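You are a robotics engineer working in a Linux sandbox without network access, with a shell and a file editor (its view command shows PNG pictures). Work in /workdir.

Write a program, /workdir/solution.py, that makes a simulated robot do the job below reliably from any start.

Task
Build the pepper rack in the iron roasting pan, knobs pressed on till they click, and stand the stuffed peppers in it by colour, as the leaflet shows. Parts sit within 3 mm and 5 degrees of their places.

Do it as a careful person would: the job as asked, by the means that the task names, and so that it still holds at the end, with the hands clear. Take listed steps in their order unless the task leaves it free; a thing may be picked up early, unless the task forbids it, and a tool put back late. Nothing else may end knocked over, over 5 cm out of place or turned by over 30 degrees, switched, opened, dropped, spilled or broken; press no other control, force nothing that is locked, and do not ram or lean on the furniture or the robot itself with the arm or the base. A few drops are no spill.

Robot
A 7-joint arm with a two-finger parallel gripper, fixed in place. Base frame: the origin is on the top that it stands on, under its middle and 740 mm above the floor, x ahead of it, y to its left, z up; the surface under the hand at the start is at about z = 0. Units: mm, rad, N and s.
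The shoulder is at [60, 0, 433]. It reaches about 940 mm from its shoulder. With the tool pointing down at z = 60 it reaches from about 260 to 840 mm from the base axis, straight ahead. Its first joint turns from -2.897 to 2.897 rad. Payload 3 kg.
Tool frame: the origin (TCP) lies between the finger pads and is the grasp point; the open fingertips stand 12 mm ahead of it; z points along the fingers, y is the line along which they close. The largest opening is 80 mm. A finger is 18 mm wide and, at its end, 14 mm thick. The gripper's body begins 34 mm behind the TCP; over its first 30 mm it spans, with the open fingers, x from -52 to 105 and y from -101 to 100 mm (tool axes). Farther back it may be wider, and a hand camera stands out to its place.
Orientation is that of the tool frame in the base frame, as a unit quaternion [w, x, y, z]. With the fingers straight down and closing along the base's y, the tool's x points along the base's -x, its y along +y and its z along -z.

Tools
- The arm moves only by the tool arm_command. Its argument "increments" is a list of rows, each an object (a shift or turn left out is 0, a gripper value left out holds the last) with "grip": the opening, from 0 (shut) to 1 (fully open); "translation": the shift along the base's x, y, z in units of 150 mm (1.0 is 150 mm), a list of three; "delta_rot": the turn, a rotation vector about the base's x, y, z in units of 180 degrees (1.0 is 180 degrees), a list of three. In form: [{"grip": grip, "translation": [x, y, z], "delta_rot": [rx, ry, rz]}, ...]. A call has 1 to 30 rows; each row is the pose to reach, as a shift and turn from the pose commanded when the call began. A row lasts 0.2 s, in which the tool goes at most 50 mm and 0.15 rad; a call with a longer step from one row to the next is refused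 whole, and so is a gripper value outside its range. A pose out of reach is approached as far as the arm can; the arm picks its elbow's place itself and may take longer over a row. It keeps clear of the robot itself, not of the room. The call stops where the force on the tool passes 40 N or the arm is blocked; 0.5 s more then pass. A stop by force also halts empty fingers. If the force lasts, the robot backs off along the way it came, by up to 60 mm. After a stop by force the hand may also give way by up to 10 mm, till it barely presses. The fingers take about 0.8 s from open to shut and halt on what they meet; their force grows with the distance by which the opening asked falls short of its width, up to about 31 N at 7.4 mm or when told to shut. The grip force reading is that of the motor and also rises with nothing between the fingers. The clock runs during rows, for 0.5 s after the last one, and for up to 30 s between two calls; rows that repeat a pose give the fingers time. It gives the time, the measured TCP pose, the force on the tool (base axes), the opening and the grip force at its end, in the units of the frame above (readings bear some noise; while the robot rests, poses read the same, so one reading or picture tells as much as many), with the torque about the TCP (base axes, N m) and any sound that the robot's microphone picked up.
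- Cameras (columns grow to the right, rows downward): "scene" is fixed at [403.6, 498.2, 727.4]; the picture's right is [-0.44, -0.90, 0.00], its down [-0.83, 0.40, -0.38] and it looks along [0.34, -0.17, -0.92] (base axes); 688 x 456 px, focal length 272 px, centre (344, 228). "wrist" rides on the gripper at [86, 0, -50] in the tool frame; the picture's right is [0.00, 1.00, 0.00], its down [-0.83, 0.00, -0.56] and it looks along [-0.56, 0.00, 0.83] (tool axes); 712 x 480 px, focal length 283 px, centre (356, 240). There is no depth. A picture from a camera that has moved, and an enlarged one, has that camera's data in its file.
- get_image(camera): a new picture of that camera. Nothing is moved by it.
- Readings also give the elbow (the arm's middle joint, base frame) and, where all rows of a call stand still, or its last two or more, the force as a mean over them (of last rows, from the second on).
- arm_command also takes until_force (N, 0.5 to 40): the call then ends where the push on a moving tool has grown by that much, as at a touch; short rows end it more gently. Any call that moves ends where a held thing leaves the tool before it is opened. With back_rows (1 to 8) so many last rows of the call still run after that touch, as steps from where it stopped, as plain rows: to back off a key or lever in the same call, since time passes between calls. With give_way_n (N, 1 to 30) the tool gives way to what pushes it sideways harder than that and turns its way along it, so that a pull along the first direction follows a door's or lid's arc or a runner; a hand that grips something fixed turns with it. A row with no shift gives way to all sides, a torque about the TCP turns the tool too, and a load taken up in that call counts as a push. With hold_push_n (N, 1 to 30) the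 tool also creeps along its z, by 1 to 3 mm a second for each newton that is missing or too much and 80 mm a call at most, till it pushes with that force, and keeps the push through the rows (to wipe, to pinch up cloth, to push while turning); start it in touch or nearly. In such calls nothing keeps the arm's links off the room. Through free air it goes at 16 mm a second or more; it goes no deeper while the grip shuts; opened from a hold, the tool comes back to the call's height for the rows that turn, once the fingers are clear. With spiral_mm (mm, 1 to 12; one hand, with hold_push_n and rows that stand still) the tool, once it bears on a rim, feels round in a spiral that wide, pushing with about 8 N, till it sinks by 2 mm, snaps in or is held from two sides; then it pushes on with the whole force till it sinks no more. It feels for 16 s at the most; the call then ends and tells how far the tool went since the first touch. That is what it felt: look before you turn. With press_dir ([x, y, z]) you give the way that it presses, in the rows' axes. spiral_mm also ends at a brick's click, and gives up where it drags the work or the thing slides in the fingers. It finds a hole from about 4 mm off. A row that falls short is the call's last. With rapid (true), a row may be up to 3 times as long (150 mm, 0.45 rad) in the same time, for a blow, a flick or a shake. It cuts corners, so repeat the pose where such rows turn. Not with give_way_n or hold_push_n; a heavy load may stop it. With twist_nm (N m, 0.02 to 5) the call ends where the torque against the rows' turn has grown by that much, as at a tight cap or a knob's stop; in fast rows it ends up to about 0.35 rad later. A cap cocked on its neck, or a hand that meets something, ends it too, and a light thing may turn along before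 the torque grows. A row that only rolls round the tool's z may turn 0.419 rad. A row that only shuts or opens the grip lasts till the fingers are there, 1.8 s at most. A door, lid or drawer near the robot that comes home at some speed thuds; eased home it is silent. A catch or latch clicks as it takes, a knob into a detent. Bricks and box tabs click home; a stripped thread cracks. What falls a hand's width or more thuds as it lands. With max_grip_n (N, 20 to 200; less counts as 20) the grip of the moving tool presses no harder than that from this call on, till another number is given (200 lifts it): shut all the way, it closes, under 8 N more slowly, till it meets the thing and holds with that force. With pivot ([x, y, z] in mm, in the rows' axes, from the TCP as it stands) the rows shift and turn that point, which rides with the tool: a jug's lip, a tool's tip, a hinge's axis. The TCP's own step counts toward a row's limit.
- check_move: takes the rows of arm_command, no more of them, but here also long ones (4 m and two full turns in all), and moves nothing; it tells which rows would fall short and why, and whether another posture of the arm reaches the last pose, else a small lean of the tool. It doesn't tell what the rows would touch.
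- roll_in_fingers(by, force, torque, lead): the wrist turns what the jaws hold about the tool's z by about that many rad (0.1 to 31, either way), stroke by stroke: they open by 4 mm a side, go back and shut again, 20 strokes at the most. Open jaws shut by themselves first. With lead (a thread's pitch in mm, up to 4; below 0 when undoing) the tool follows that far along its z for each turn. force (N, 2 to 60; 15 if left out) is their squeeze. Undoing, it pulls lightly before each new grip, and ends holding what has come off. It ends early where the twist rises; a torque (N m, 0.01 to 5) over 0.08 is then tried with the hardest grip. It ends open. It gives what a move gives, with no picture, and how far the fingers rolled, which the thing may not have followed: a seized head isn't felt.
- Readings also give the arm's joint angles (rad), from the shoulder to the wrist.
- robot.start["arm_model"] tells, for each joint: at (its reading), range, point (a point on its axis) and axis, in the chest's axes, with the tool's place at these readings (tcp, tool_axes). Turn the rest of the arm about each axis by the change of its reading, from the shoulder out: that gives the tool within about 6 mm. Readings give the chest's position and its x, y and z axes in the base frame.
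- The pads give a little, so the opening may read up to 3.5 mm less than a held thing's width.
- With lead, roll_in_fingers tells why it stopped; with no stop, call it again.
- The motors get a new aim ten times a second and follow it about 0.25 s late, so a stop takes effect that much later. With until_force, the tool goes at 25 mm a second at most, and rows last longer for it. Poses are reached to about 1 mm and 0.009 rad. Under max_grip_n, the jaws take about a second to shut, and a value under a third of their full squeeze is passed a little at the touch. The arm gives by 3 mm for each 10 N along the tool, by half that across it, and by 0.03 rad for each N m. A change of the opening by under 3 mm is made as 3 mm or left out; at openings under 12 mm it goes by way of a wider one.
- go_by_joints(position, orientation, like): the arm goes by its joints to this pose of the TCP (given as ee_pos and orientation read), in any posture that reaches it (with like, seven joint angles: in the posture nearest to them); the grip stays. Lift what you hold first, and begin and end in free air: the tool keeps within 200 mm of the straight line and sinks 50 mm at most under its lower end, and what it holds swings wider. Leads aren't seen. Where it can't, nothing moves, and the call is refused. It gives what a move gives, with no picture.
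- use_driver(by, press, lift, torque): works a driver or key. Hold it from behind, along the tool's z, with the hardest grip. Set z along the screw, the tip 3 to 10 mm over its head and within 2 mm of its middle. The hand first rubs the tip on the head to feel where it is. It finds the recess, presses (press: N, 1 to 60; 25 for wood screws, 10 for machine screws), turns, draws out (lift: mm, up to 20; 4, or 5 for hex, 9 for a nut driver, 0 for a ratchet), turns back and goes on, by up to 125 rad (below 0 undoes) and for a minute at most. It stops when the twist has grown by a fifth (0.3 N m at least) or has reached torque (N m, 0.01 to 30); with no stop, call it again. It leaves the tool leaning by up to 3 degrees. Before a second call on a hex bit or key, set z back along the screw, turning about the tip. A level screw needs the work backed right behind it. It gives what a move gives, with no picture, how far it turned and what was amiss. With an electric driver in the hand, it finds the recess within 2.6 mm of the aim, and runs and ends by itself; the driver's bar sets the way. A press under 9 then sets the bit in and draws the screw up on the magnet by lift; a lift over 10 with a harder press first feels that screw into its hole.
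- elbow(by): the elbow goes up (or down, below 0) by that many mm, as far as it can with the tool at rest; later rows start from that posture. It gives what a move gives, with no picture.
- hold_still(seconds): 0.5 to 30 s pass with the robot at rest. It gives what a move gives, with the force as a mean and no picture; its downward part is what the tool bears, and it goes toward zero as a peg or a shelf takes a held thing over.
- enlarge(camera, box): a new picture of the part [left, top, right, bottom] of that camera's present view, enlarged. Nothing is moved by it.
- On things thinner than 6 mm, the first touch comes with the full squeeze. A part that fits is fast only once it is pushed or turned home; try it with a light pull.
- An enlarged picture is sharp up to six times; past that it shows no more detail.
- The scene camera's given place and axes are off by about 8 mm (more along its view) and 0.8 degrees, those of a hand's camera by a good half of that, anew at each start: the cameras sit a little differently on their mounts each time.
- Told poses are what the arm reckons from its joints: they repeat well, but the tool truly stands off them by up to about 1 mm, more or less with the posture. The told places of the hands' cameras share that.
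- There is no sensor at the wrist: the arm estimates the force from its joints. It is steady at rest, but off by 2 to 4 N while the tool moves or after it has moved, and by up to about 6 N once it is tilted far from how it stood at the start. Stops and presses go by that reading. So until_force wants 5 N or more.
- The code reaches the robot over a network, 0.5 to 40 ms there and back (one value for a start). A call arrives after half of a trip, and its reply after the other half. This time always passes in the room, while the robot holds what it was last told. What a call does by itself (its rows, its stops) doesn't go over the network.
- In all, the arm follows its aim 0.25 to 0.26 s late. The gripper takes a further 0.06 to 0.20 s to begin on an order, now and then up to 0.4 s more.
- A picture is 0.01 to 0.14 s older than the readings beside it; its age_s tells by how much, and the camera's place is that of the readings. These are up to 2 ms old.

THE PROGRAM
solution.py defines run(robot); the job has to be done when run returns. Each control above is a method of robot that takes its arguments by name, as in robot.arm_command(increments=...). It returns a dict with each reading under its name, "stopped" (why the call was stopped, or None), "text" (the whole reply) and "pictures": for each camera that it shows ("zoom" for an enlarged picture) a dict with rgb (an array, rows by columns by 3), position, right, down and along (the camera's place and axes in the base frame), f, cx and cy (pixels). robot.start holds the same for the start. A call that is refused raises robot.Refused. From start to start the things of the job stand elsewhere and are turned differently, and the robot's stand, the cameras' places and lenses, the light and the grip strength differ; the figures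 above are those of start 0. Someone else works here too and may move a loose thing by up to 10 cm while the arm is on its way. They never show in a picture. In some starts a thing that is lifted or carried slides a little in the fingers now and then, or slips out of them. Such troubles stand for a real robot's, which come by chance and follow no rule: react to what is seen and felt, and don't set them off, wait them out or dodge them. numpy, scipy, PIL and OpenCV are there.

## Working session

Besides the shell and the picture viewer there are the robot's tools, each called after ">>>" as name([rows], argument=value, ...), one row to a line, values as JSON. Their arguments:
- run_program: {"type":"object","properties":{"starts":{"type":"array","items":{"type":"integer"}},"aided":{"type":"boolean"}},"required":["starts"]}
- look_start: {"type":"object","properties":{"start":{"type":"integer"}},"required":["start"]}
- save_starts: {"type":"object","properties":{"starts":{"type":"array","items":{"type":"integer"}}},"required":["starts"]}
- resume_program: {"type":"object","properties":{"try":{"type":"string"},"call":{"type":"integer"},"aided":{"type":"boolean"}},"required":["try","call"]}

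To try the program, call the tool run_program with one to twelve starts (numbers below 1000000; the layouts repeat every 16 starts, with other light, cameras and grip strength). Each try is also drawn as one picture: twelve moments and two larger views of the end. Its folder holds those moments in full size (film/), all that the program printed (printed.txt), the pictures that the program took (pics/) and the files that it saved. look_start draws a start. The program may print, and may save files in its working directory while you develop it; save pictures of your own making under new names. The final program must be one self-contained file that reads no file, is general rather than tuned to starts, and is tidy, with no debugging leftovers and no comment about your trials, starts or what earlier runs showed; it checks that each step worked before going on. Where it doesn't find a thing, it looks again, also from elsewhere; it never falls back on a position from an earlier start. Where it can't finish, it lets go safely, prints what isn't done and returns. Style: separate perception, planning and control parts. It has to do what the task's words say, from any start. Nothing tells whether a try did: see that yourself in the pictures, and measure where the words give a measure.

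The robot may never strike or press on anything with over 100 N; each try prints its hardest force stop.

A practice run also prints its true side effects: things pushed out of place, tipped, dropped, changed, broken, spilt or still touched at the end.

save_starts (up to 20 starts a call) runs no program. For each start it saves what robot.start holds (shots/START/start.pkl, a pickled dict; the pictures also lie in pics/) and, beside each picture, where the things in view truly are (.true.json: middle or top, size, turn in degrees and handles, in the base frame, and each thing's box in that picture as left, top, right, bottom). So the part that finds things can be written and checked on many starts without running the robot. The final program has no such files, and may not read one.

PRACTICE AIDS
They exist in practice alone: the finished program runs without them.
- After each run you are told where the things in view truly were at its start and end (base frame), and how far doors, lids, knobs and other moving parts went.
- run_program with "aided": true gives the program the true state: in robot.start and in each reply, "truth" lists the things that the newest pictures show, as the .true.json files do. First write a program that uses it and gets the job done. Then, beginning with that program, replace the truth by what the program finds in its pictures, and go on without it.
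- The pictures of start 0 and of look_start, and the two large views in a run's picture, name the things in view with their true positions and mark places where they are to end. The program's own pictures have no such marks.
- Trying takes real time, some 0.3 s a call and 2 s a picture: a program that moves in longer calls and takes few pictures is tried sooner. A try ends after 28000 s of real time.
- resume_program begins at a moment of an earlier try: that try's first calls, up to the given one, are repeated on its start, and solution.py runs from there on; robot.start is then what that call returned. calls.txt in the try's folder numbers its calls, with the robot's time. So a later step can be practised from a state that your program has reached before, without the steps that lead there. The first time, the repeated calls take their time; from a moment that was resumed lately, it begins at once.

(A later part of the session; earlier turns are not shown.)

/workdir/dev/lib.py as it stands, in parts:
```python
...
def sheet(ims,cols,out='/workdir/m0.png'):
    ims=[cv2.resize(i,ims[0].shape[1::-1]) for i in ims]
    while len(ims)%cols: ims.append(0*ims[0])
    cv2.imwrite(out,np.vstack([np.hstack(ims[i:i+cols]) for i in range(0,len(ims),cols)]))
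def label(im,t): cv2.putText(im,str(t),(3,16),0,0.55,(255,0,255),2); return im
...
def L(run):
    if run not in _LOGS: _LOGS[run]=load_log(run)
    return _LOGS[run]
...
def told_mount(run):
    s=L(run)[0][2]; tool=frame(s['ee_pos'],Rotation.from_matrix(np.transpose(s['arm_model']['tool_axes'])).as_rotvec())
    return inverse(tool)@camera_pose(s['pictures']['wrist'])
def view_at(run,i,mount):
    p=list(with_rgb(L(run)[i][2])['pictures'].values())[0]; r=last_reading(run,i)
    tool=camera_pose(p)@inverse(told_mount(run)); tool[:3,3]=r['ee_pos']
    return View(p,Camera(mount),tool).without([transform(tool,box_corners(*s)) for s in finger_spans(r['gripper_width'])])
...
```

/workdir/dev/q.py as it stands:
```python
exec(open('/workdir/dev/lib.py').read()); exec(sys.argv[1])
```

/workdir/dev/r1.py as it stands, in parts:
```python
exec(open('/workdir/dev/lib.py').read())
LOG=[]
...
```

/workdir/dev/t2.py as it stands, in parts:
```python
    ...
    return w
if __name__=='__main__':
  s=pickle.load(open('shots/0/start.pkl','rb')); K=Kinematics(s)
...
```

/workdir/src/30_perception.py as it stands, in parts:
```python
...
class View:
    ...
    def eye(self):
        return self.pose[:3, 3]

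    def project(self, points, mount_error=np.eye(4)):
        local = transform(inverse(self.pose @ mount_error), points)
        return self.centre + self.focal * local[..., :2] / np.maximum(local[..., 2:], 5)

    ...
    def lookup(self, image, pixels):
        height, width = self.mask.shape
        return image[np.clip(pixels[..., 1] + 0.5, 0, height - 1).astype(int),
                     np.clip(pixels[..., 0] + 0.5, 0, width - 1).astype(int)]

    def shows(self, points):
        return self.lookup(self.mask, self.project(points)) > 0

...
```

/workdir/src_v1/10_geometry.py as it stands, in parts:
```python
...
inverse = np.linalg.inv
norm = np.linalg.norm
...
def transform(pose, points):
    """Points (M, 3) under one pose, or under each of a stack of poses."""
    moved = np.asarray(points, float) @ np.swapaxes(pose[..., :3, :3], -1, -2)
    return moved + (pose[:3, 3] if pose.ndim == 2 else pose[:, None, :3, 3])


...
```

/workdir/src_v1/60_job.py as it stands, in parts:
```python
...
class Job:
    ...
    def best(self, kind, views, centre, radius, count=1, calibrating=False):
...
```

>>> run_program(starts=[1,11,2,12,22,24], aided=true)

```text
start 1: the program ran to its end; ended at 312 s after 314 calls; force stops 0; side effects: none; picture: runs/016_start1/film.png
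truly, at the start (base frame, mm): iron roasting pan middle [278.0, -95.0, 10.0], turned -137.0 degrees; rack leg middle [114.0, -220.0, 38.0], turned -135.0 degrees; rack leg middle [64.0, -269.0, 38.0], turned -135.0 degrees; holed plate middle [146.0, -400.0, 29.0], turned -135.0 degrees; stuffed pepper middle [516.0, 190.0, 40.0], turned -135.0 degrees; stuffed pepper middle [516.0, 111.0, 40.0], turned -135.0 degrees; stuffed pepper middle [436.0, 32.0, 40.0], turned -135.0 degrees; stuffed pepper middle [515.0, 32.0, 40.0], turned -135.0 degrees; stuffed pepper middle [476.0, 151.0, 40.0], turned -135.0 degrees; stuffed pepper middle [397.0, 71.0, 40.0], turned -135.0 degrees; stuffed pepper middle [595.0, 111.0, 40.0], turned -135.0 degrees; stuffed pepper middle [476.0, 71.0, 40.0], turned -135.0 degrees; stuffed pepper middle [436.0, 111.0, 40.0], turned -135.0 degrees; stuffed pepper middle [555.0, 150.0, 40.0], turned -135.0 degrees; stuffed pepper middle [476.0, -8.0, 40.0], turned -135.0 degrees; wooden knob middle [28.0, -337.0, 24.0], turned 25.0 degrees
truly, at the end (base frame, mm): iron roasting pan middle [278.0, -97.0, 10.0], turned -137.0 degrees; rack leg middle [323.0, -127.0, 44.0], turned -120.0 degrees; rack leg middle [362.0, -20.0, 35.0], turned -138.0 degrees; holed plate middle [142.0, -402.0, 29.0], turned -135.0 degrees; stuffed pepper middle [516.0, 111.0, 40.0], turned -135.0 degrees; stuffed pepper middle [436.0, 32.0, 40.0], turned -135.0 degrees; stuffed pepper middle [515.0, 32.0, 40.0], turned -135.0 degrees; stuffed pepper middle [476.0, 151.0, 40.0], turned -135.0 degrees; stuffed pepper middle [397.0, 71.0, 40.0], turned -135.0 degrees; stuffed pepper middle [595.0, 111.0, 40.0], turned -135.0 degrees; stuffed pepper middle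 [476.0, 71.0, 40.0], turned -135.0 degrees; stuffed pepper middle [436.0, 111.0, 40.0], turned -135.0 degrees; stuffed pepper middle [476.0, -8.0, 40.0], turned -135.0 degrees; wooden knob middle [25.0, -339.0, 24.0], turned 25.0 degrees; wooden knob middle [-87.0, -365.0, 24.0], turned 153.0 degrees; rack leaflet middle [541.0, -243.0, 133.0], turned -126.0 degrees
cpu 30 calls 315 could not be put down.|[273] Setback: the leg could not be put down.|[280] Setback: the leg could not be put down.|[287] Setback: the leg could not be put down.|[294] Setback: the leg could not be put down.|[301] Setback: the leg could not be put down.|[308] Giving up: the leg could not be put down.

start 11: the program ran to its end; ended at 61 s after 44 calls; force stops 0; side effects: none; picture: runs/016_start11/film.png
truly, at the start (base frame, mm): iron roasting pan middle [304.0, 201.0, 10.0], turned -166.0 degrees; rack leg middle [236.0, -25.0, 38.0], turned -90.0 degrees; rack leg middle [236.0, -95.0, 38.0], turned -90.0 degrees; holed plate middle [386.0, -130.0, 29.0], turned -90.0 degrees; stuffed pepper middle [230.0, 549.0, 40.0], turned -90.0 degrees; stuffed pepper middle [286.0, 493.0, 40.0], turned -90.0 degrees; stuffed pepper middle [286.0, 381.0, 40.0], turned -90.0 degrees; stuffed pepper middle [342.0, 437.0, 40.0], turned -90.0 degrees; stuffed pepper middle [230.0, 493.0, 40.0], turned -90.0 degrees; stuffed pepper middle [230.0, 381.0, 40.0], turned -90.0 degrees; stuffed pepper middle [342.0, 549.0, 40.0], turned -90.0 degrees; stuffed pepper middle [286.0, 437.0, 40.0], turned -90.0 degrees; stuffed pepper middle [230.0, 437.0, 40.0], turned -90.0 degrees; stuffed pepper middle [286.0, 549.0, 40.0], turned -90.0 degrees; stuffed pepper middle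 [342.0, 381.0, 40.0], turned -90.0 degrees; wooden knob middle [236.0, -165.0, 24.0], turned 90.0 degrees
truly, at the end (base frame, mm): iron roasting pan middle [304.0, 201.0, 10.0], turned -166.0 degrees; rack leg middle [236.0, -25.0, 38.0], turned -90.0 degrees; rack leg middle [236.0, -95.0, 38.0], turned -90.0 degrees; holed plate middle [386.0, -130.0, 29.0], turned -90.0 degrees; stuffed pepper middle [230.0, 549.0, 40.0], turned -90.0 degrees; stuffed pepper middle [286.0, 493.0, 40.0], turned -90.0 degrees; stuffed pepper middle [286.0, 381.0, 40.0], turned -90.0 degrees; stuffed pepper middle [342.0, 437.0, 40.0], turned -90.0 degrees; stuffed pepper middle [230.0, 493.0, 40.0], turned -90.0 degrees; stuffed pepper middle [230.0, 381.0, 40.0], turned -90.0 degrees; stuffed pepper middle [342.0, 549.0, 40.0], turned -90.0 degrees; stuffed pepper middle [286.0, 437.0, 40.0], turned -90.0 degrees; stuffed pepper middle [230.0, 437.0, 40.0], turned -90.0 degrees; stuffed pepper middle [286.0, 549.0, 40.0], turned -90.0 degrees; stuffed pepper middle [342.0, 381.0, 40.0], turned -90.0 degrees; wooden knob middle [236.0, -165.0, 24.0], turned 90.0 degrees
cpu 16 calls 45 [42] Giving up: a move ended early: stopped in row 15: the arm was blo

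start 2: the program ran to its end; ended at 62 s after 52 calls; force stops 0; side effects: none; picture: runs/016_start2/film.png
truly, at the start (base frame, mm): iron roasting pan middle [396.0, 0.0, 10.0], turned -141.0 degrees; rack leg middle [217.0, -113.0, 38.0], turned -138.0 degrees; rack leg middle [165.0, -160.0, 38.0], turned -138.0 degrees; holed plate middle [239.0, -295.0, 29.0], turned -138.0 degrees; stuffed pepper middle [622.0, 296.0, 40.0], turned -135.0 degrees; stuffed pepper middle [622.0, 217.0, 40.0], turned -135.0 degrees; stuffed pepper middle [542.0, 138.0, 40.0], turned -135.0 degrees; stuffed pepper middle [622.0, 138.0, 40.0], turned -135.0 degrees; stuffed pepper middle [582.0, 257.0, 40.0], turned -135.0 degrees; stuffed pepper middle [503.0, 177.0, 40.0], turned -135.0 degrees; stuffed pepper middle [701.0, 217.0, 40.0], turned -135.0 degrees; stuffed pepper middle [582.0, 177.0, 40.0], turned -135.0 degrees; stuffed pepper middle [542.0, 217.0, 40.0], turned -135.0 degrees; stuffed pepper middle [661.0, 257.0, 40.0], turned -135.0 degrees; stuffed pepper middle [582.0, 98.0, 40.0], turned -135.0 degrees; wooden knob middle [105.0, -225.0, 24.0], turned -76.0 degrees
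truly, at the end (base frame, mm): iron roasting pan middle [396.0, 0.0, 10.0], turned -141.0 degrees; rack leg middle [217.0, -113.0, 38.0], turned -138.0 degrees; rack leg middle [165.0, -160.0, 38.0], turned -138.0 degrees; holed plate middle [239.0, -295.0, 29.0], turned -138.0 degrees; stuffed pepper middle [622.0, 296.0, 40.0], turned -135.0 degrees; stuffed pepper middle [622.0, 217.0, 40.0], turned -135.0 degrees; stuffed pepper middle [542.0, 138.0, 40.0], turned -135.0 degrees; stuffed pepper middle [622.0, 138.0, 40.0], turned -135.0 degrees; stuffed pepper middle [582.0, 257.0, 40.0], turned -135.0 degrees; stuffed pepper middle [503.0, 177.0, 40.0], turned -135.0 degrees; stuffed pepper middle [701.0, 217.0, 40.0], turned -135.0 degrees; stuffed pepper middle [582.0, 177.0, 40.0], turned -135.0 degrees; stuffed pepper middle [542.0, 217.0, 40.0], turned -135.0 degrees; stuffed pepper middle [661.0, 257.0, 40.0], turned -135.0 degrees; stuffed pepper middle [582.0, 98.0, 40.0], turned -135.0 degrees; wooden knob middle [105.0, -225.0, 24.0], turned -76.0 degrees
cpu 17 calls 53 [50] Giving up: a knob was not found.

start 12: the program ran to its end; ended at 74 s after 59 calls; force stops 0; side effects: none; picture: runs/016_start12/film.png
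truly, at the start (base frame, mm): iron roasting pan middle [336.0, -136.0, 10.0], turned -132.0 degrees; rack leg middle [114.0, -220.0, 38.0], turned -135.0 degrees; rack leg middle [64.0, -269.0, 38.0], turned -135.0 degrees; holed plate middle [146.0, -400.0, 29.0], turned -135.0 degrees; stuffed pepper middle [516.0, 190.0, 40.0], turned -135.0 degrees; stuffed pepper middle [516.0, 111.0, 40.0], turned -135.0 degrees; stuffed pepper middle [436.0, 32.0, 40.0], turned -135.0 degrees; stuffed pepper middle [515.0, 32.0, 40.0], turned -135.0 degrees; stuffed pepper middle [476.0, 151.0, 40.0], turned -135.0 degrees; stuffed pepper middle [397.0, 71.0, 40.0], turned -135.0 degrees; stuffed pepper middle [595.0, 111.0, 40.0], turned -135.0 degrees; stuffed pepper middle [476.0, 71.0, 40.0], turned -135.0 degrees; stuffed pepper middle [436.0, 111.0, 40.0], turned -135.0 degrees; stuffed pepper middle [555.0, 151.0, 40.0], turned -135.0 degrees; stuffed pepper middle [476.0, -8.0, 40.0], turned -135.0 degrees; wooden knob middle [44.0, -323.0, 24.0], turned 47.0 degrees
truly, at the end (base frame, mm): iron roasting pan middle [336.0, -136.0, 10.0], turned -132.0 degrees; rack leg middle [114.0, -220.0, 38.0], turned -135.0 degrees; rack leg middle [64.0, -269.0, 38.0], turned -135.0 degrees; holed plate middle [146.0, -400.0, 29.0], turned -135.0 degrees; wooden knob middle [44.0, -323.0, 24.0], turned 47.0 degrees; wooden knob middle [25.0, -371.0, 24.0], turned 29.0 degrees; ribbed parts board middle [100.0, -354.0, 11.0], turned -135.0 degrees; rack leaflet middle [513.0, -324.0, 133.0], turned -136.0 degrees
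cpu 17 calls 60 [57] Giving up: a knob was not found.

start 22: the program ran to its end; ended at 530 s after 464 calls; force stops 0; side effects: none; picture: runs/016_start22/film.png
truly, at the start (base frame, mm): iron roasting pan middle [528.0, 138.0, 10.0], turned -128.0 degrees; rack leg middle [361.0, 28.0, 38.0], turned -135.0 degrees; rack leg middle [312.0, -22.0, 38.0], turned -135.0 degrees; holed plate middle [393.0, -153.0, 29.0], turned -135.0 degrees; stuffed pepper middle [763.0, 438.0, 40.0], turned -135.0 degrees; stuffed pepper middle [763.0, 358.0, 40.0], turned -135.0 degrees; stuffed pepper middle [684.0, 279.0, 40.0], turned -135.0 degrees; stuffed pepper middle [763.0, 279.0, 40.0], turned -135.0 degrees; stuffed pepper middle [723.0, 398.0, 40.0], turned -135.0 degrees; stuffed pepper middle [644.0, 319.0, 40.0], turned -135.0 degrees; stuffed pepper middle [842.0, 358.0, 40.0], turned -135.0 degrees; stuffed pepper middle [723.0, 319.0, 40.0], turned -135.0 degrees; stuffed pepper middle [684.0, 358.0, 40.0], turned -135.0 degrees; stuffed pepper middle [803.0, 398.0, 40.0], turned -135.0 degrees; stuffed pepper middle [723.0, 240.0, 40.0], turned -135.0 degrees; wooden knob middle [266.0, -115.0, 24.0], turned 17.0 degrees
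truly, at the end (base frame, mm): iron roasting pan middle [528.0, 138.0, 10.0], turned -128.0 degrees; holed plate middle [527.0, 138.0, 52.0], turned -128.0 degrees; stuffed pepper middle [609.0, 170.0, 40.0], turned 20.0 degrees; stuffed pepper middle [516.0, 52.0, 40.0], turned -99.0 degrees; stuffed pepper middle [539.0, 224.0, 40.0], turned 155.0 degrees; stuffed pepper middle [445.0, 106.0, 40.0], turned -9.0 degrees; stuffed pepper middle [509.0, 186.0, 40.0], turned -174.0 degrees; stuffed pepper middle [547.0, 92.0, 40.0], turned -174.0 degrees; stuffed pepper middle [478.0, 146.0, 40.0], turned -25.0 degrees; stuffed pepper middle [578.0, 131.0, 40.0], turned -174.0 degrees; stuffed pepper middle [558.0, 178.0, 40.0], turned -114.0 degrees; stuffed pepper middle [529.0, 138.0, 40.0], turned 66.0 degrees; stuffed pepper middle [497.0, 99.0, 40.0], turned -129.0 degrees; wooden knob middle [457.0, 48.0, 64.0], turned 53.0 degrees; wooden knob middle [598.0, 227.0, 64.0], turned 95.0 degrees; pepper filling block middle [743.0, 339.0, 18.0], turned -135.0 degrees
cpu 37 calls 465 [463] The rack is built and the peppers stand in it.

start 24: the program ran to its end; ended at 553 s after 500 calls; force stops 0; side effects: none; picture: runs/016_start24/film.png
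truly, at the start (base frame, mm): iron roasting pan middle [555.0, 148.0, 10.0], turned -136.0 degrees; rack leg middle [357.0, 29.0, 38.0], turned -137.0 degrees; rack leg middle [306.0, -19.0, 38.0], turned -137.0 degrees; holed plate middle [383.0, -152.0, 29.0], turned -137.0 degrees; stuffed pepper middle [763.0, 438.0, 40.0], turned -135.0 degrees; stuffed pepper middle [763.0, 358.0, 40.0], turned -135.0 degrees; stuffed pepper middle [684.0, 279.0, 40.0], turned -135.0 degrees; stuffed pepper middle [763.0, 279.0, 40.0], turned -135.0 degrees; stuffed pepper middle [723.0, 398.0, 40.0], turned -135.0 degrees; stuffed pepper middle [644.0, 319.0, 40.0], turned -135.0 degrees; stuffed pepper middle [842.0, 358.0, 40.0], turned -135.0 degrees; stuffed pepper middle [723.0, 319.0, 40.0], turned -135.0 degrees; stuffed pepper middle [684.0, 358.0, 40.0], turned -135.0 degrees; stuffed pepper middle [803.0, 398.0, 40.0], turned -135.0 degrees; stuffed pepper middle [723.0, 240.0, 40.0], turned -135.0 degrees; wooden knob middle [255.0, -67.0, 24.0], turned 43.0 degrees
truly, at the end (base frame, mm): iron roasting pan middle [555.0, 148.0, 10.0], turned -136.0 degrees; holed plate middle [556.0, 147.0, 52.0], turned -136.0 degrees; stuffed pepper middle [642.0, 168.0, 40.0], turned 16.0 degrees; stuffed pepper middle [579.0, 229.0, 40.0], turned -105.0 degrees; stuffed pepper middle [471.0, 124.0, 40.0], turned 150.0 degrees; stuffed pepper middle [533.0, 62.0, 40.0], turned 166.0 degrees; stuffed pepper middle [568.0, 98.0, 40.0], turned 166.0 degrees; stuffed pepper middle [605.0, 133.0, 40.0], turned 166.0 degrees; stuffed pepper middle [507.0, 162.0, 40.0], turned -30.0 degrees; stuffed pepper middle [542.0, 195.0, 40.0], turned 166.0 degrees; stuffed pepper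 middle [592.0, 182.0, 40.0], turned -134.0 degrees; stuffed pepper middle [556.0, 148.0, 40.0], turned 61.0 degrees; stuffed pepper middle [520.0, 112.0, 40.0], turned -135.0 degrees; wooden knob middle [474.0, 68.0, 64.0], turned 74.0 degrees; wooden knob middle [638.0, 227.0, 64.0], turned 123.0 degrees; pepper filling block middle [743.0, 339.0, 18.0], turned -135.0 degrees
cpu 40 calls 501 [73] Setback: the leg is not where it was.|[109] Setback: the leg did not go home.|[192] Setback: the knob did not go home.|[499] The rack is built and the peppers stand in it.
```

```bash
cd /workdir; cut -c1-200 runs/016_start1/out.txt | sed -n 7,62p; echo; cut -c1-220 runs/016_start2/out.txt | sed -n 5,9p; cut -c1-250 runs/016_start11/out.txt | tail -n 8 | head -3; python dev/q.py "calls('016_start11',36,45)"
```

```text
[42] find knob 0 of 1 [] | []
[45] find knob 1 of 1 ['[-83, -354, 8]'] | [(1.0, 0.56, -83, -354)]
[49]  see pan sup 0.99 clear 0.89 doubt 0.14 [1.4, 1.8] -1.7
[49] find pepper 0 of 11 [] | [(0.39, 0.58, 472, -15), (0.4, 0.4, 520, 23), (0.4, 0.5, 516, 102), (0.34, 0.47, 433, 27), (0.54, 0.48, 17, -121), (0.34, 0.48, 474, 64), (0.39, 0.42, 557, 140), (0.41, 0
[54] find pepper 1 of 11 ['r[440, 25, 5]'] | [(1.0, 0.84, 440, 25), (0.45, 0.69, 398, 62), (0.31, 0.28, 355, -248), (0.38, 0.2, 383, -212), (0.3, 0.5, 458, -120), (0.4, 0.34, 114, -194), (0.38, 0.09, 
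[59] find pepper 0 of 10 [] | [(0.4, 0.52, 267, -263), (0.38, 0.46, 207, -230), (0.28, 0.5, 470, -111), (0.35, 0.38, 418, -230), (0.25, 0.13, 386, -209), (0.65, 0.46, 390, 72), (0.35, 0.17, 362, -240)
[64] find pepper 0 of 10 [] | [(0.35, 0.22, 372, -85), (0.6, 0.45, 181, -96), (0.65, 0.49, 243, -295), (0.17, 0.49, 459, -128), (0.42, 0.3, 157, -233), (0.47, 0.43, 358, -29), (0.47, 0.4, 332, 2), (0.
[68] find pepper 10 of 10 ['r[523, 106, 5]', 'g[403, 71, 5]', 'g[485, 146, 5]', 'g[482, 68, 5]', 'r[526, 184, 5]', 'y[564, 144, 5]', 'y[444, 109, 5]', 'r[520, 27, 5]', 'y[478, -11, 5]', 'y[501, -137, 
[73] TAKE leg 4.8 [10.0, -30.0] [-75.0, -30.0] [0.0, 0.0, 56.0] 98.1
[74]  see leg sup 0.61 clear -0.84 doubt 0.21 [0.2, 2.0] 0.1
[74] Setback: the leg is not where it was.
[79]  see pan sup 0.98 clear 0.90 doubt 0.14 [-0.0, 0.2] 0.0
[86]  see plate sup 0.24 clear 0.33 doubt 0.41 [1.1, 2.1] -0.0
[86]  see leg sup 0.05 clear -0.40 doubt 0.50 [-1.2, 1.8] -1.5
[86]  see knob sup 0.47 clear 0.53 doubt 0.32 [-3.4, -1.8] 0.0
[86]  see knob sup 0.49 clear 0.60 doubt 0.31 [-2.3, -1.8] 0.0
[86] find plate 1 of 1 ['[141, -403, 22]'] | [(1.0, 0.9, 141, -403), (0.74, 0.66, 177, -369), (0.59, 0.5, 92, -388), (0.69, 0.58, 104, -437)]
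[86] find leg 2 of 2 ['[64, -269, 8]', '[116, -222, 8]'] | [(1.0, 0.95, 64, -269), (0.99, 0.88, 116, -222), (0.33, 0.69, 184, -196), (0.29, 0.58, 171, -180), (0.81, 0.74, 126, -233)]
[86] find knob 2 of 2 ['[-88, -358, 8]', '[25, -335, 8]'] | [(1.0, 0.53, -88, -358), (1.0, 0.52, 25, -335)]
[90] TAKE leg 4.8 [-3.0, -30.0] [-90.0, -30.0] [0.0, 0.0, 56.0] 113.4
[91]  see leg sup 0.99 clear 0.81 doubt 0.09 [-1.5, 0.2] 0.1
[102]  hand leg sup 0.91 doubt 0.36 [1.1, -0.4, -0.1] [-1.3, 0.8, -0.2]
[103]  see pan sup 0.57 clear 0.80 doubt 0.15 [-1.4, 0.8] -0.1
[106]  see pan sup 0.99 clear 0.89 doubt 0.15 [0.2, 0.4] -0.1
[111] Setback: the leg did not go home.
[114]  hand leg sup 0.68 doubt 0.42 [1.4, -1.9, -0.5] [3.3, 0.3, -0.5]
[115]  see pan sup 0.60 clear 0.79 doubt 0.15 [-1.6, 0.4] -0.1
[118]  see pan sup 0.97 clear 0.89 doubt 0.14 [-0.2, -0.6] 0.0
[123]  hand leg sup 0.89 doubt 0.40 [-1.9, 2.3, 0.1] [-4.0, -2.7, 1.7]
[124]  see pan sup 0.55 clear 0.79 doubt 0.20 [-1.7, 0.6] -0.0
[127]  see pan sup 0.97 clear 0.89 doubt 0.14 [0.1, 0.5] 0.0
[132]  hand leg sup 0.89 doubt 0.34 [0.1, -0.4, -0.0] [0.5, 0.1, -0.1]
[133]  see pan sup 0.60 clear 0.79 doubt 0.15 [-1.5, 1.1] 0.1
[136]  see pan sup 0.98 clear 0.89 doubt 0.14 [0.1, -0.1] -0.0
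[144] Setback: the leg did not go home.
[147]  hand leg sup 0.59 doubt 0.49 [0.5, -1.0, -0.6] [1.2, 1.4, -1.1]
[148]  see pan sup 0.94 clear 0.87 doubt 0.11 [-4.7, 0.7] -0.5
[152]  seated [0.8, -0.4, -0.8] [] False
[159] TAKE leg 4.6 [-6.0, -30.0] [-16.0, -30.0] [0.0, 0.0, 56.0] 190.4
[160]  see leg sup 0.86 clear 0.84 doubt 0.10 [1.6, -2.5] -2.8
[170]  hand leg sup 0.79 doubt 0.49 [-1.0, -2.0, 0.2] [0.0, -0.4, -1.4]
[171]  see pan sup 0.80 clear 0.85 doubt 0.18 [-0.8, -1.7] -0.0
[176] Setback: the leg did not go home.
[179]  hand leg sup 0.79 doubt 0.61 [0.1, 0.1, -0.4] [-0.5, -1.0, -0.7]
[180]  see pan sup 0.88 clear 0.85 doubt 0.18 [0.2, 0.0] 0.0
[185]  seated [1.1, 0.6, -0.6] [] True
[189]  see pan sup 0.73 clear 0.86 doubt 0.22 [0.2, -0.3] 0.3
[189]  see leg sup 1.00 clear 0.88 doubt 0.24 [0.5, 0.4] -0.2
[194] TAKE leg 2.7 [29.0, -42.0] [4.0, -42.0] [0.0, 0.0, 43.0] 222.9
[195]  see leg sup 0.84 clear 0.87 doubt 0.10 [-3.8, 0.9] 0.4
[204]  hand leg sup 0.74 doubt 1.53 [-9.1, -2.5, -14.5] [3.1, -15.9, 0.0]
[205]  see pan sup 0.43 clear 0.82 doubt 0.19 [0.8, -1.7] -0.7
[209]  see pan sup 0.99 clear 0.87 doubt 0.14 [4.2, -1.5] -0.3
[215]  hand leg sup 0.80 doubt 0.94 [-1.4, -1.1, -0.5] [3.7, -1.2, -0.0]
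[216]  see pan sup 0.90 clear 0.74 doubt 0.46 [3.3, -2.5] -0.1
[219]  hand leg sup 0.75 doubt 0.78 [1.8, -0.4, 1.6] [4.4, 2.4, -0.0]

[31] find leg 2 of 2 ['[217, -113, 8]', '[165, -160, 8]'] | [(0.89, 0.84, 165, -160), (1.0, 0.82, 217, -113), (0.7, 0.71, 154, -148), (0.67, 0.61, 180, -177), (0.76, 0.57, 141, -133)]
[31] find knob 1 of 2 ['[105, -225, 8]'] | [(0.41, 0.54, 48, -306), (0.92, 0.38, 105, -225), (0.24, 0.23, 102, -515)]
[34] find knob 0 of 1 [] | [(0.33, 0.28, 481, -239), (0.66, 0.4, 112, -232)]
[37] find knob 0 of 1 [] | [(0.44, 0.63, 59, -302)]
[40] find knob 0 of 1 [] | []
[40] find knob 0 of 1 [] | [(0.98, 0.35, 285, -186)]
[42] Giving up: a move ended early: stopped in row 15: the arm was blocked (hand on something outside); the commanded pose is .
[43] Not done: 2 x leg.
36 arm_comm 7  52.0 [413.6, -87.9, 202.5] [-1.4, 0.2, 0.0] 80.1    
37 get_image
38 check_mo 21  None None None None    every row is in reach
39 arm_comm 21  56.8 [382.3, -179.9, 202.1] [1.9, 0.1, 1.2] 80.1    
40 get_image
41 check_mo 15  None None None None    every row is in reach
42 arm_comm 15  60.4 [554.7, -127.7, 203.1] [-0.6, 0.3, -0.7] 80.1  stopped in row 15: the arm was blocked (hand on something outside); the commanded pose is now the measured one  
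43 arm_comm 1  61.1 [554.8, -127.7, 203.0] [-0.7, 0.2, -0.6] 80.1    
44 get_image
```

```bash
cd /workdir; for s in 1 11 2 12 22 24; do echo == $s; cut -c1-170 runs/016_start$s/out.txt | sed -n 1,4p; done; python dev/q.py "
for run in ('016_start1','016_start11'):
    for i,(n,k,r) in enumerate(L(run)[:43]):
        if n=='get_image' and i>16: print(i,np.round(pose_of(last_reading(run,i))[:3,3]),np.degrees(polar(pose_of(last_reading(run,i)))[3:5]).round())
    print(truth_at(run,0,'leaflet'),[truth_at(run,i,'leaflet') for i in (-1,)])
pics('016_start11',[2,6,10,12,40,44],3)
"
```

```text
== 1
[16] find pan 1 of 1 ['[277, -97, 0]'] | [(0.97, 0.82, 277, -97), (0.5, 0.56, 308, -73), (0.6, 0.46, 209, -96), (0.33, 0.4, 551, 102)]
[16] find leaflet 1 of 1 ['[464, -192, 0]'] | [(0.78, 0.55, 464, -192), (0.3, 0.62, 556, -55), (0.78, 0.55, 464, -192), (0.43, 0.59, 370, -125)]
[16] find plate 1 of 1 ['[142, -402, 22]'] | [(0.98, 0.95, 142, -402), (0.86, 0.83, 106, -438), (0.72, 0.69, 95, -388), (0.75, 0.71, 178, -368)]
[39]  see plate sup 0.94 clear 0.97 doubt 1.07 [3.9, 2.7] -1.8
== 11
[16] find pan 1 of 1 ['[303, 200, 0]'] | [(0.91, 0.74, 303, 200), (0.54, 0.18, 303, 498), (0.4, -0.04, 297, 537), (0.63, 0.58, -164, 447)]
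[16] find leaflet 1 of 1 ['[497, 185, 0]'] | [(0.62, 0.48, 497, 185), (0.29, 0.66, 416, 337), (0.62, 0.48, 497, 185), (0.27, 0.5, 189, 423)]
[16] find plate 1 of 1 ['[386, -131, 22]'] | [(0.97, 0.9, 386, -131), (0.67, 0.7, 343, -105), (0.63, 0.68, 343, -155), (0.75, 0.69, 386, -81)]
[34]  see plate sup 1.00 clear 0.97 doubt 1.02 [-0.2, 0.7] -0.8
== 2
[16] find pan 1 of 1 ['[395, 1, 0]'] | [(0.91, 0.97, 395, 1), (0.64, 0.61, 429, 26), (0.68, 0.43, 373, -17), (0.45, -0.05, 614, 226)]
[16] find leaflet 1 of 1 ['[11, -468, 0]'] | [(0.77, 0.15, 11, -468), (0.73, 0.15, -9, -448), (0.65, 0.48, 567, -127), (0.3, 0.62, 582, 48)]
[16] find plate 1 of 1 ['[238, -295, 22]'] | [(0.97, 0.95, 238, -295), (0.8, 0.73, 201, -328), (0.68, 0.69, 228, -246), (0.74, 0.71, 276, -262)]
[31]  see plate sup 1.00 clear 0.97 doubt 1.00 [-0.1, 0.2] -0.2
== 12
[16] find pan 1 of 1 ['[335, -136, 0]'] | [(0.92, 0.91, 335, -136), (0.7, 0.54, 355, -114), (0.37, 0.46, 426, -30), (0.56, 0.48, 393, -73)]
[16] find leaflet 1 of 1 ['[447, -257, 0]'] | [(0.65, 0.67, 447, -257), (0.28, 0.58, 392, -208), (0.36, 0.59, 410, -184), (0.39, 0.61, 408, -185)]
[16] find plate 1 of 1 ['[144, -401, 22]'] | [(1.0, 0.96, 144, -401), (0.88, 0.86, 109, -437), (0.79, 0.73, 180, -366), (0.75, 0.63, 96, -388)]
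[39]  see plate sup 1.00 clear 0.97 doubt 0.85 [1.2, 1.2] -0.2
== 22
[16] find pan 1 of 1 ['[526, 138, 0]'] | [(0.94, 0.67, 526, 138), (0.66, 0.63, 509, 116), (0.63, 0.09, -10, -568), (0.52, 0.38, 571, 192)]
[16] find leaflet 1 of 1 ['[687, -25, 0]'] | [(0.55, 0.6, 687, -25), (0.55, 0.6, 687, -25), (0.35, 0.5, 632, 134), (0.41, 0.14, 495, -481)]
[16] find plate 1 of 1 ['[393, -153, 22]'] | [(0.99, 0.92, 393, -153), (0.73, 0.7, 358, -188), (0.76, 0.69, 428, -117), (0.63, 0.59, 380, -104)]
[35]  see plate sup 1.00 clear 0.97 doubt 0.91 [0.0, -0.2] -1.0
== 24
[16] find pan 1 of 1 ['[555, 148, 0]'] | [(0.93, 0.63, 555, 148), (0.57, 0.38, -1, -563), (0.39, 0.39, 734, 305), (0.66, 0.45, 535, 128)]
[16] find leaflet 1 of 1 ['[738, 83, 0]'] | [(0.67, 0.68, 738, 83), (0.67, 0.68, 738, 83), (0.32, 0.68, 760, 222), (0.38, 0.62, 759, 227)]
[16] find plate 1 of 1 ['[383, -152, 22]'] | [(0.99, 0.92, 383, -152), (0.77, 0.7, 347, -186), (0.65, 0.61, 336, -137), (0.76, 0.69, 420, -118)]
[32]  see plate sup 1.00 clear 0.97 doubt 0.94 [-0.3, -0.2] 1.3
27 [ 100. -426.  162.] [-65. -25.]
30 [ 141. -377.  168.] [-12.   5.]
33 [ 181. -472.  146.] [ 16. -40.]
36 [ 153. -407.  170.] [ 62. -10.]
39 [ 177. -370.  162.] [118. -25.]
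42 [ 194. -404.  199.] [ 72. -25.]
[] [[('rack leaflet', [541.0, -243.0, 133.0, -126.0, 0.0])]]
22 [ 370. -178.  165.] [-75. -25.]
25 [ 394. -142.  174.] [-22. -10.]
28 [ 471. -134.  148.] [ 18. -40.]
31 [ 398. -123.  174.] [ 65. -10.]
34 [376. -81. 165.] [119. -25.]
37 [414. -88. 202.] [ 74. -25.]
40 [ 382. -180.  202.] [-61. -25.]
[] [[]]
```

View /workdir/m0.png

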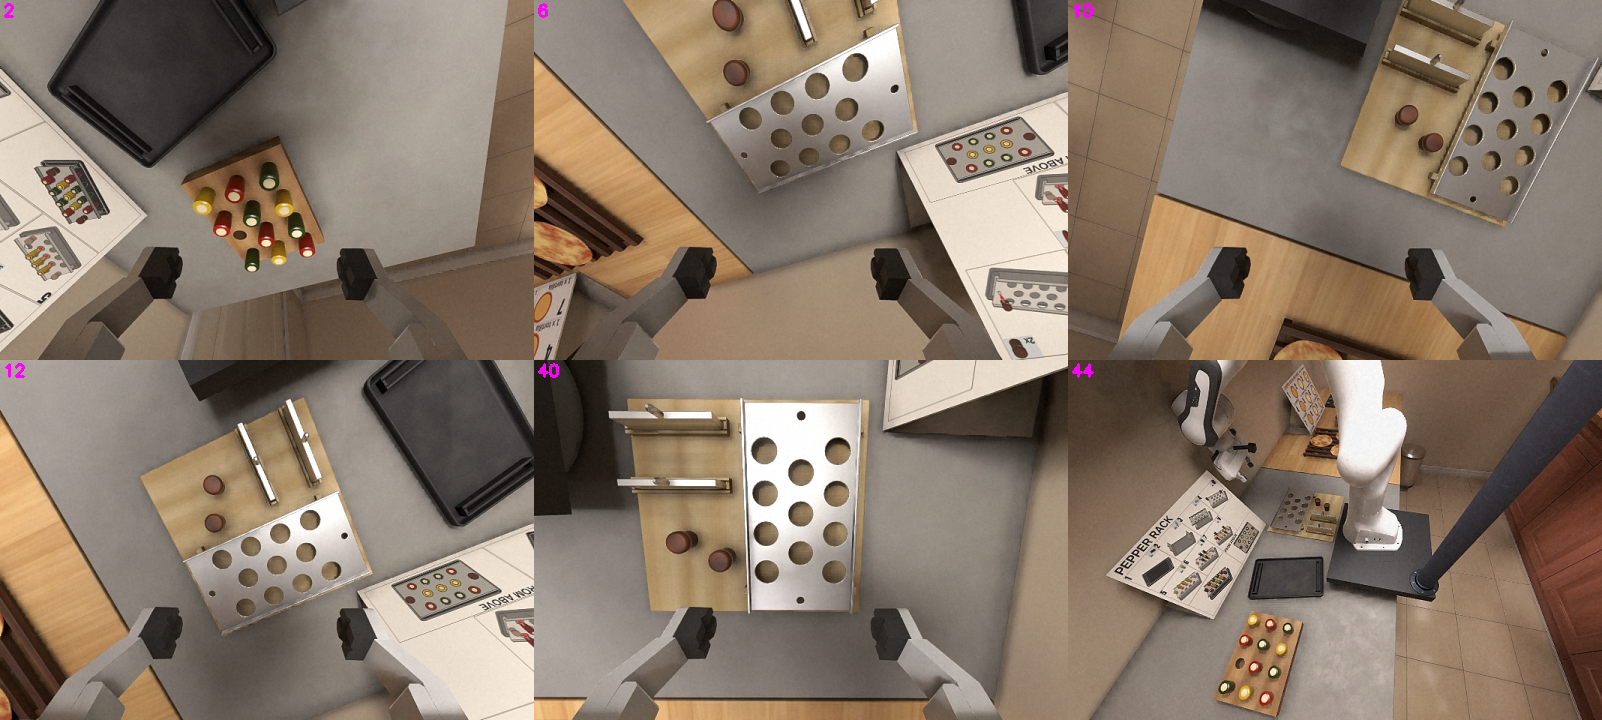

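```bash
cd /workdir; python dev/q.py "
run='016_start1'; prev=None
for i in range(0,100):
    t=truth_at(run,i,'plate')+truth_at(run,i,'knob')+truth_at(run,i,'pan')
    if t and t!=prev: print(i,[(n[:6],v[:4]) for n,v in t]); prev=t
print(np.round(inverse(told_mount(run))@dev_of(run)[0][3],3)[:3], np.round(inverse(told_mount('015_start1'))@dev_of('015_start1')[1][3],3)[:3])
calls(run,16,40)
" | cut -c1-200 | head -60
```

```text
0 [('holed ', [146.0, -400.0, 29.0, -135.0]), ('wooden', [28.0, -337.0, 24.0, 25.0]), ('iron r', [278.0, -95.0, 10.0, -137.0])]
94 [('holed ', [145.0, -400.0, 29.0, -135.0]), ('wooden', [27.0, -337.0, 24.0, 26.0]), ('iron r', [278.0, -95.0, 10.0, -137.0])]
[[  1.    -0.03  -0.01   6.1 ]
 [  0.03   1.     0.01  -2.16]
 [  0.01  -0.01   1.   -11.31]] [[  1.     0.     0.01   4.35]
 [ -0.     1.     0.    -1.18]
 [ -0.01  -0.     1.   -11.07]]
16 get_image
17 go_by_jo 0  31.6 [195.3, 290.0, 260.3] [0.1, -0.2, 0.7] 79.9    
18 check_mo 9  None None None None    every row is in reach
19 arm_comm 9  34.1 [398.8, 102.5, 228.2] [0.0, 0.7, 1.3] 79.9    
20 go_by_jo 0  35.5 [398.6, 102.9, 228.2] [-0.6, 0.7, 1.1] 79.9    
21 check_mo 9  None None None None    every row is in reach
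22 arm_comm 9  38.0 [392.6, -201.5, 196.9] [0.6, 0.6, 0.8] 79.9    
23 go_by_jo 0  39.4 [393.0, -201.1, 197.1] [-1.1, -1.1, -0.2] 79.9    
24 check_mo 11  None None None None    every row is in reach
25 arm_comm 11  42.1 [99.6, -425.4, 162.2] [1.1, 1.5, 1.0] 79.9    
26 go_by_jo 0  43.5 [100.3, -425.5, 162.2] [-1.0, 1.1, -0.2] 79.9    
27 get_image
28 check_mo 10  None None None None    every row is in reach
29 arm_comm 10  46.0 [141.3, -376.7, 168.4] [-0.2, -0.1, 0.9] 79.9    
30 get_image
31 check_mo 8  None None None None    every row is in reach
32 arm_comm 8  48.2 [181.2, -472.5, 145.7] [-1.6, 0.2, 0.5] 79.9    
33 get_image
34 check_mo 8  None None None None    every row is in reach
35 arm_comm 8  50.4 [153.3, -406.7, 170.0] [-1.1, -0.6, -0.3] 79.9    
36 get_image
37 check_mo 9  None None None None    every row is in reach
38 arm_comm 9  52.7 [176.6, -369.6, 162.4] [-0.5, -0.6, -0.3] 79.9    
39 get_image
```

```bash
cd /workdir; cat > dev/w1.py <<'EOF'
exec(open('/workdir/dev/lib.py').read())
def ortho(views,z=0,ext=(-300,1000,-800,800),s=0.5):
    xs=np.arange(ext[1],ext[0],-1/s); ys=np.arange(ext[3],ext[2],-1/s)
    P=np.stack([np.repeat(xs[:,None],len(ys),1),np.repeat(ys[None],len(xs),0),np.full((len(xs),len(ys)),z)],-1).reshape(-1,3)
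    out=np.zeros((len(P),3),np.uint8); best=np.full(len(P),-9.0)
    for v in views:
        ok=v.shows(P)&(transform(inverse(v.pose),P)[:,2]>20); q=(v.eye[2]-z)/norm(P-v.eye,axis=1); ok&=q>best
        out[ok]=v.lookup(v.rgb,v.project(P[ok]))[:,::-1]; best[ok]=q[ok]
    im=out.reshape(len(xs),len(ys),3).copy()
    for x in range(ext[0],ext[1],100): cv2.putText(im,str(x),(2,int((ext[1]-x)*s)),0,0.35,(0,255,255),1); cv2.line(im,(0,int((ext[1]-x)*s)),(im.shape[1],int((ext[1]-x)*s)),(0,120,120),1) if x%500==0 else 0
    for y in range(ext[2],ext[3],200): cv2.putText(im,str(y),(int((ext[3]-y)*s),10),0,0.35,(0,255,255),1)
    return im
if __name__=='__main__':
    ims=[]
    for run in ['016_start11','016_start1']:
        m=told_mount(run); idx=[i for i,(n,k,r) in enumerate(L(run)[:43]) if n=='get_image']
        ims.append(ortho([view_at(run,i,m) for i in idx]))
    sheet(ims,2)
    sheet([label(cv2.imread(glob.glob(f'/workdir/shots/{s}/pics/*scene.png')[0]),s) for s in range(16)],4,'/workdir/m1.png')
    im=cv2.imread('/workdir/m1.png'); cv2.imwrite('/workdir/m1.png',cv2.resize(im,None,fx=0.6,fy=0.6,interpolation=cv2.INTER_AREA))
EOF
python dev/w1.py
```

```text
(no output)
```

View /workdir/m0.png

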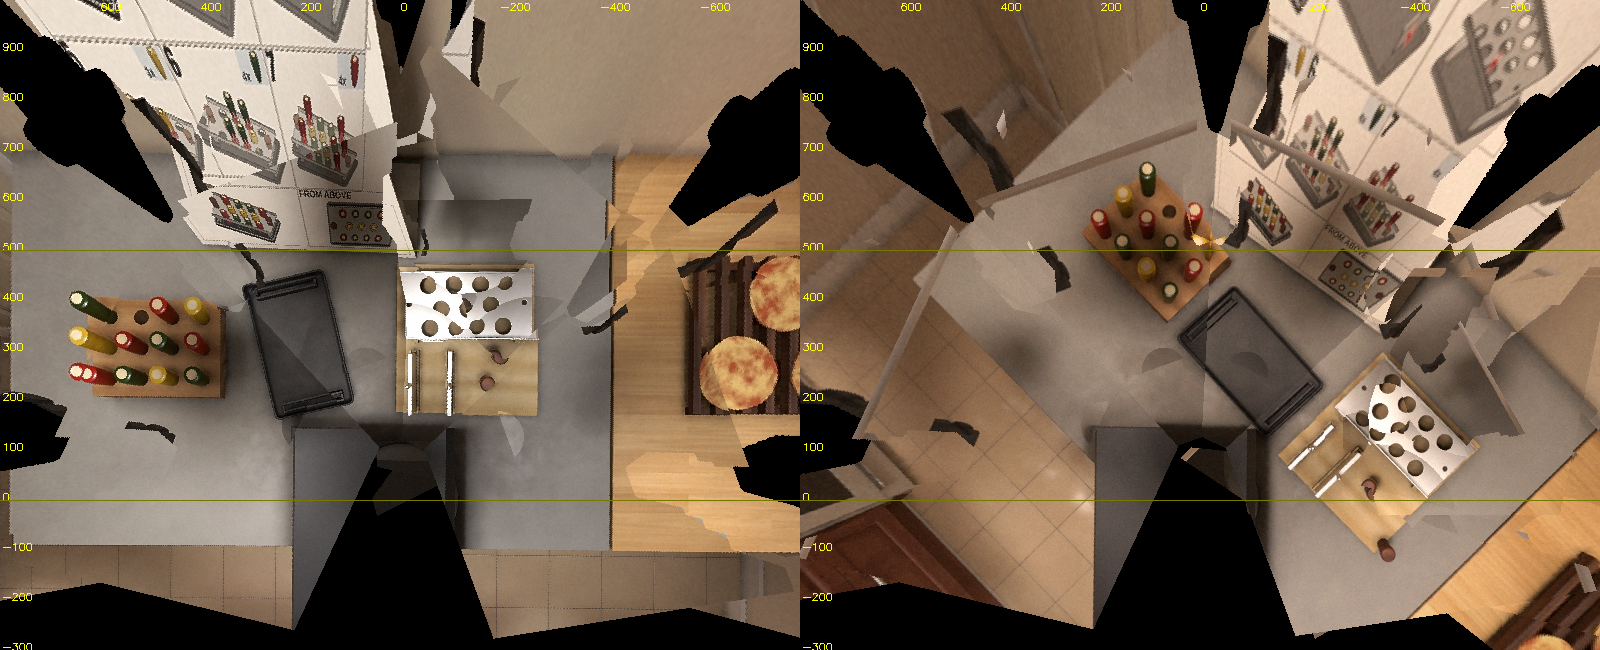

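View /workdir/m1.png

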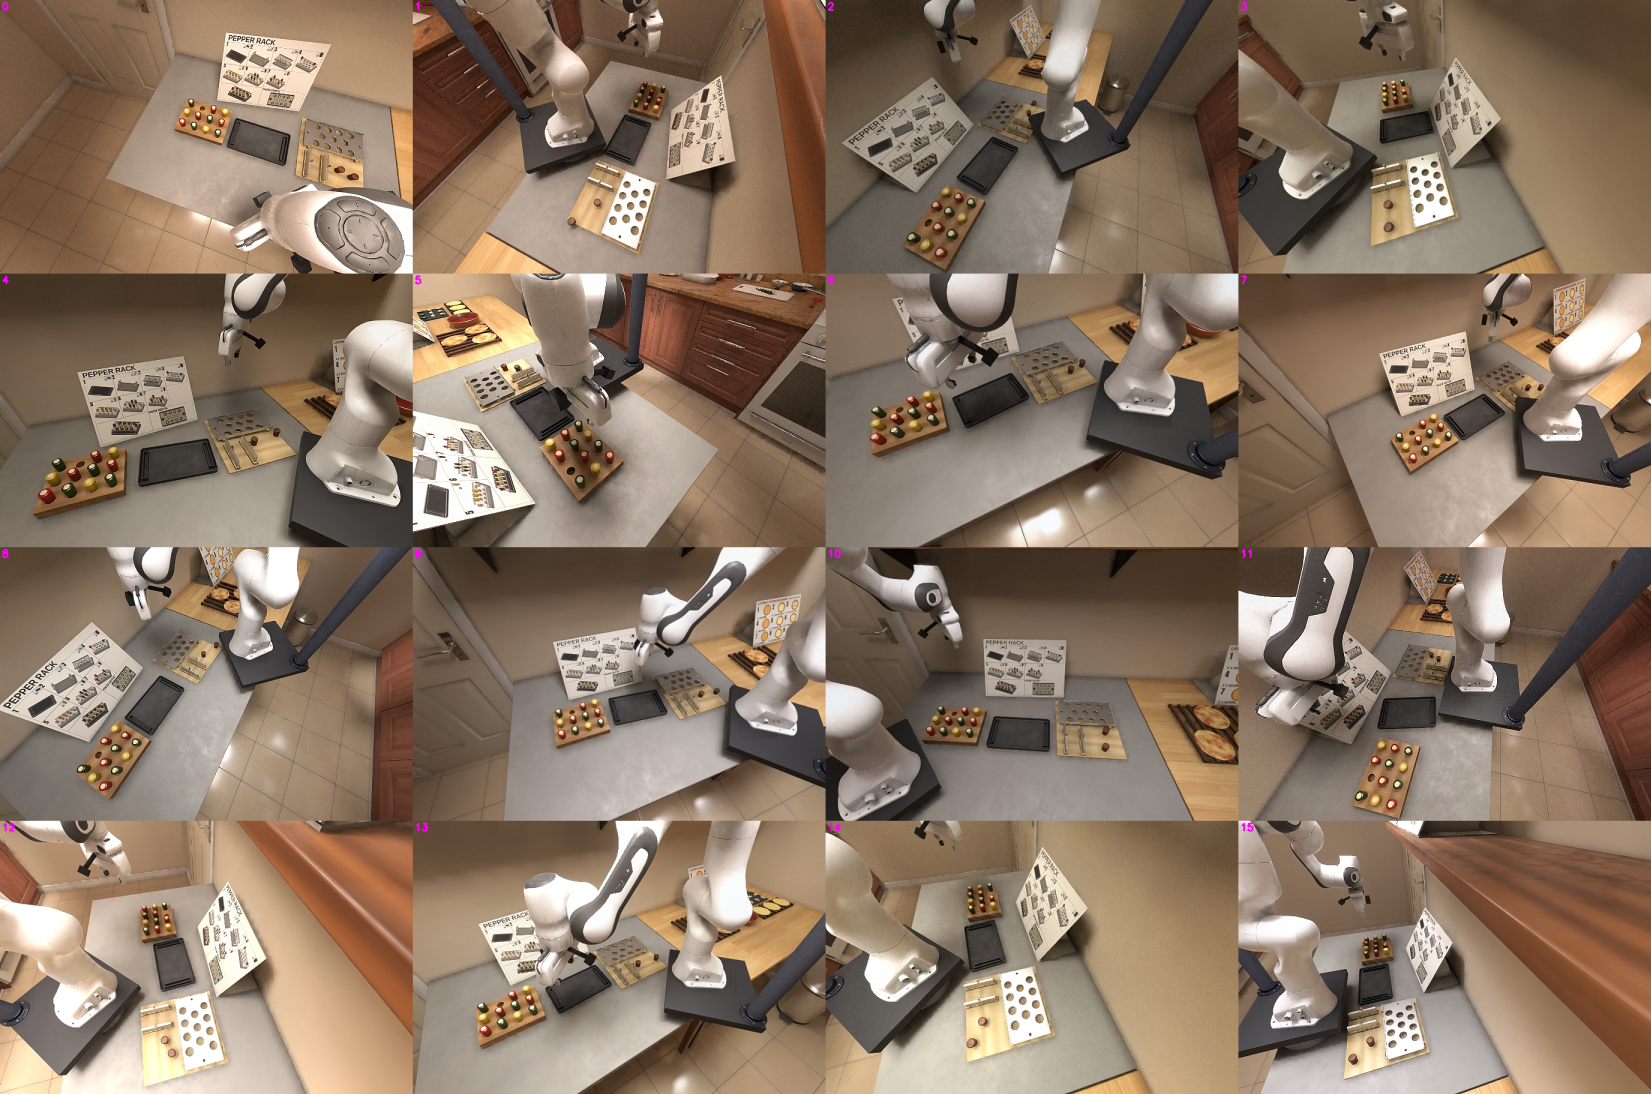

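```bash
cd /workdir; python dev/q.py "
r=L('016_start11')[42][2]; T=pose_of(r); print(np.degrees(tool_angles(T)), r['joint angles'], r['elbow'])
H=np.concatenate([b.surface(10) for b in HAND]); P=transform(T,H); print(P.min(0),P.max(0))
print(r['text'][-400:])
k=L('016_start11')[42][1]['increments'][-1]; print(np.array(L('016_start11')[39][2]['ee_pos'])+150*np.array(k['translation']))
import json
for s in range(16):
    t=json.load(open(glob.glob(f'shots/{s}/pics/*scene.true.json')[0])); t=t if isinstance(t,list) else t.get('things',t)
    print(s,[(e['name'][-8:],e['centre'][:2],e.get('yaw'),e['size']) for e in t if 'leaflet' in e['name']], pickle.load(open('dev/leaflets.pkl','rb'))[s].round(1)[:2,3] if 0 else '')
" | cut -c1-250 | head -40; cp runs/016_start11/film/$(ls runs/016_start11/film | tail -1) m0.png; ls runs/016_start11/film
```

```text
[  9.21 -25.24   0.18] [-0.321, 0.461, 0.12, 2.025, -0.229, 1.089, -0.213] [265.9, -57.9, 679.9]
[ 475.88 -225.86  220.21] [703.59 -20.02 449.69]
61, 0.12, 2.025, -0.229, 1.089, -0.213]
elbow: [265.9, -57.9, 679.9]
joints allow a turn about the tool's z of: [2.443, -3.84]
the wrist leant on something, up to 21 N
chest position: [-0.1, 0.1, 433.1]
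chest axes: [[1.0, 0.0, 0.0002], [0.0, 1.0, 0.0], [-0.0002, 0.0, 1.0]]
stops so far: 1
stopped in row 15: the arm was blocked (hand on something outside); the commanded pose is now the measured one
[ 565.17 -120.19  202.1 ]
0 [] 
1 [] 
2 [] 
3 [] 
4 [] 
5 [] 
6 [] 
7 [] 
8 [] 
9 [] 
10 [] 
11 [] 
12 [] 
13 [] 
14 [] 
15 [] 
00_0s.png
01_6s.png
02_12s.png
03_18s.png
04_30s.png
05_36s.png
06_36s.png
07_43s.png
08_50s.png
09_57s.png
10_61s.png
11_61s.png
```

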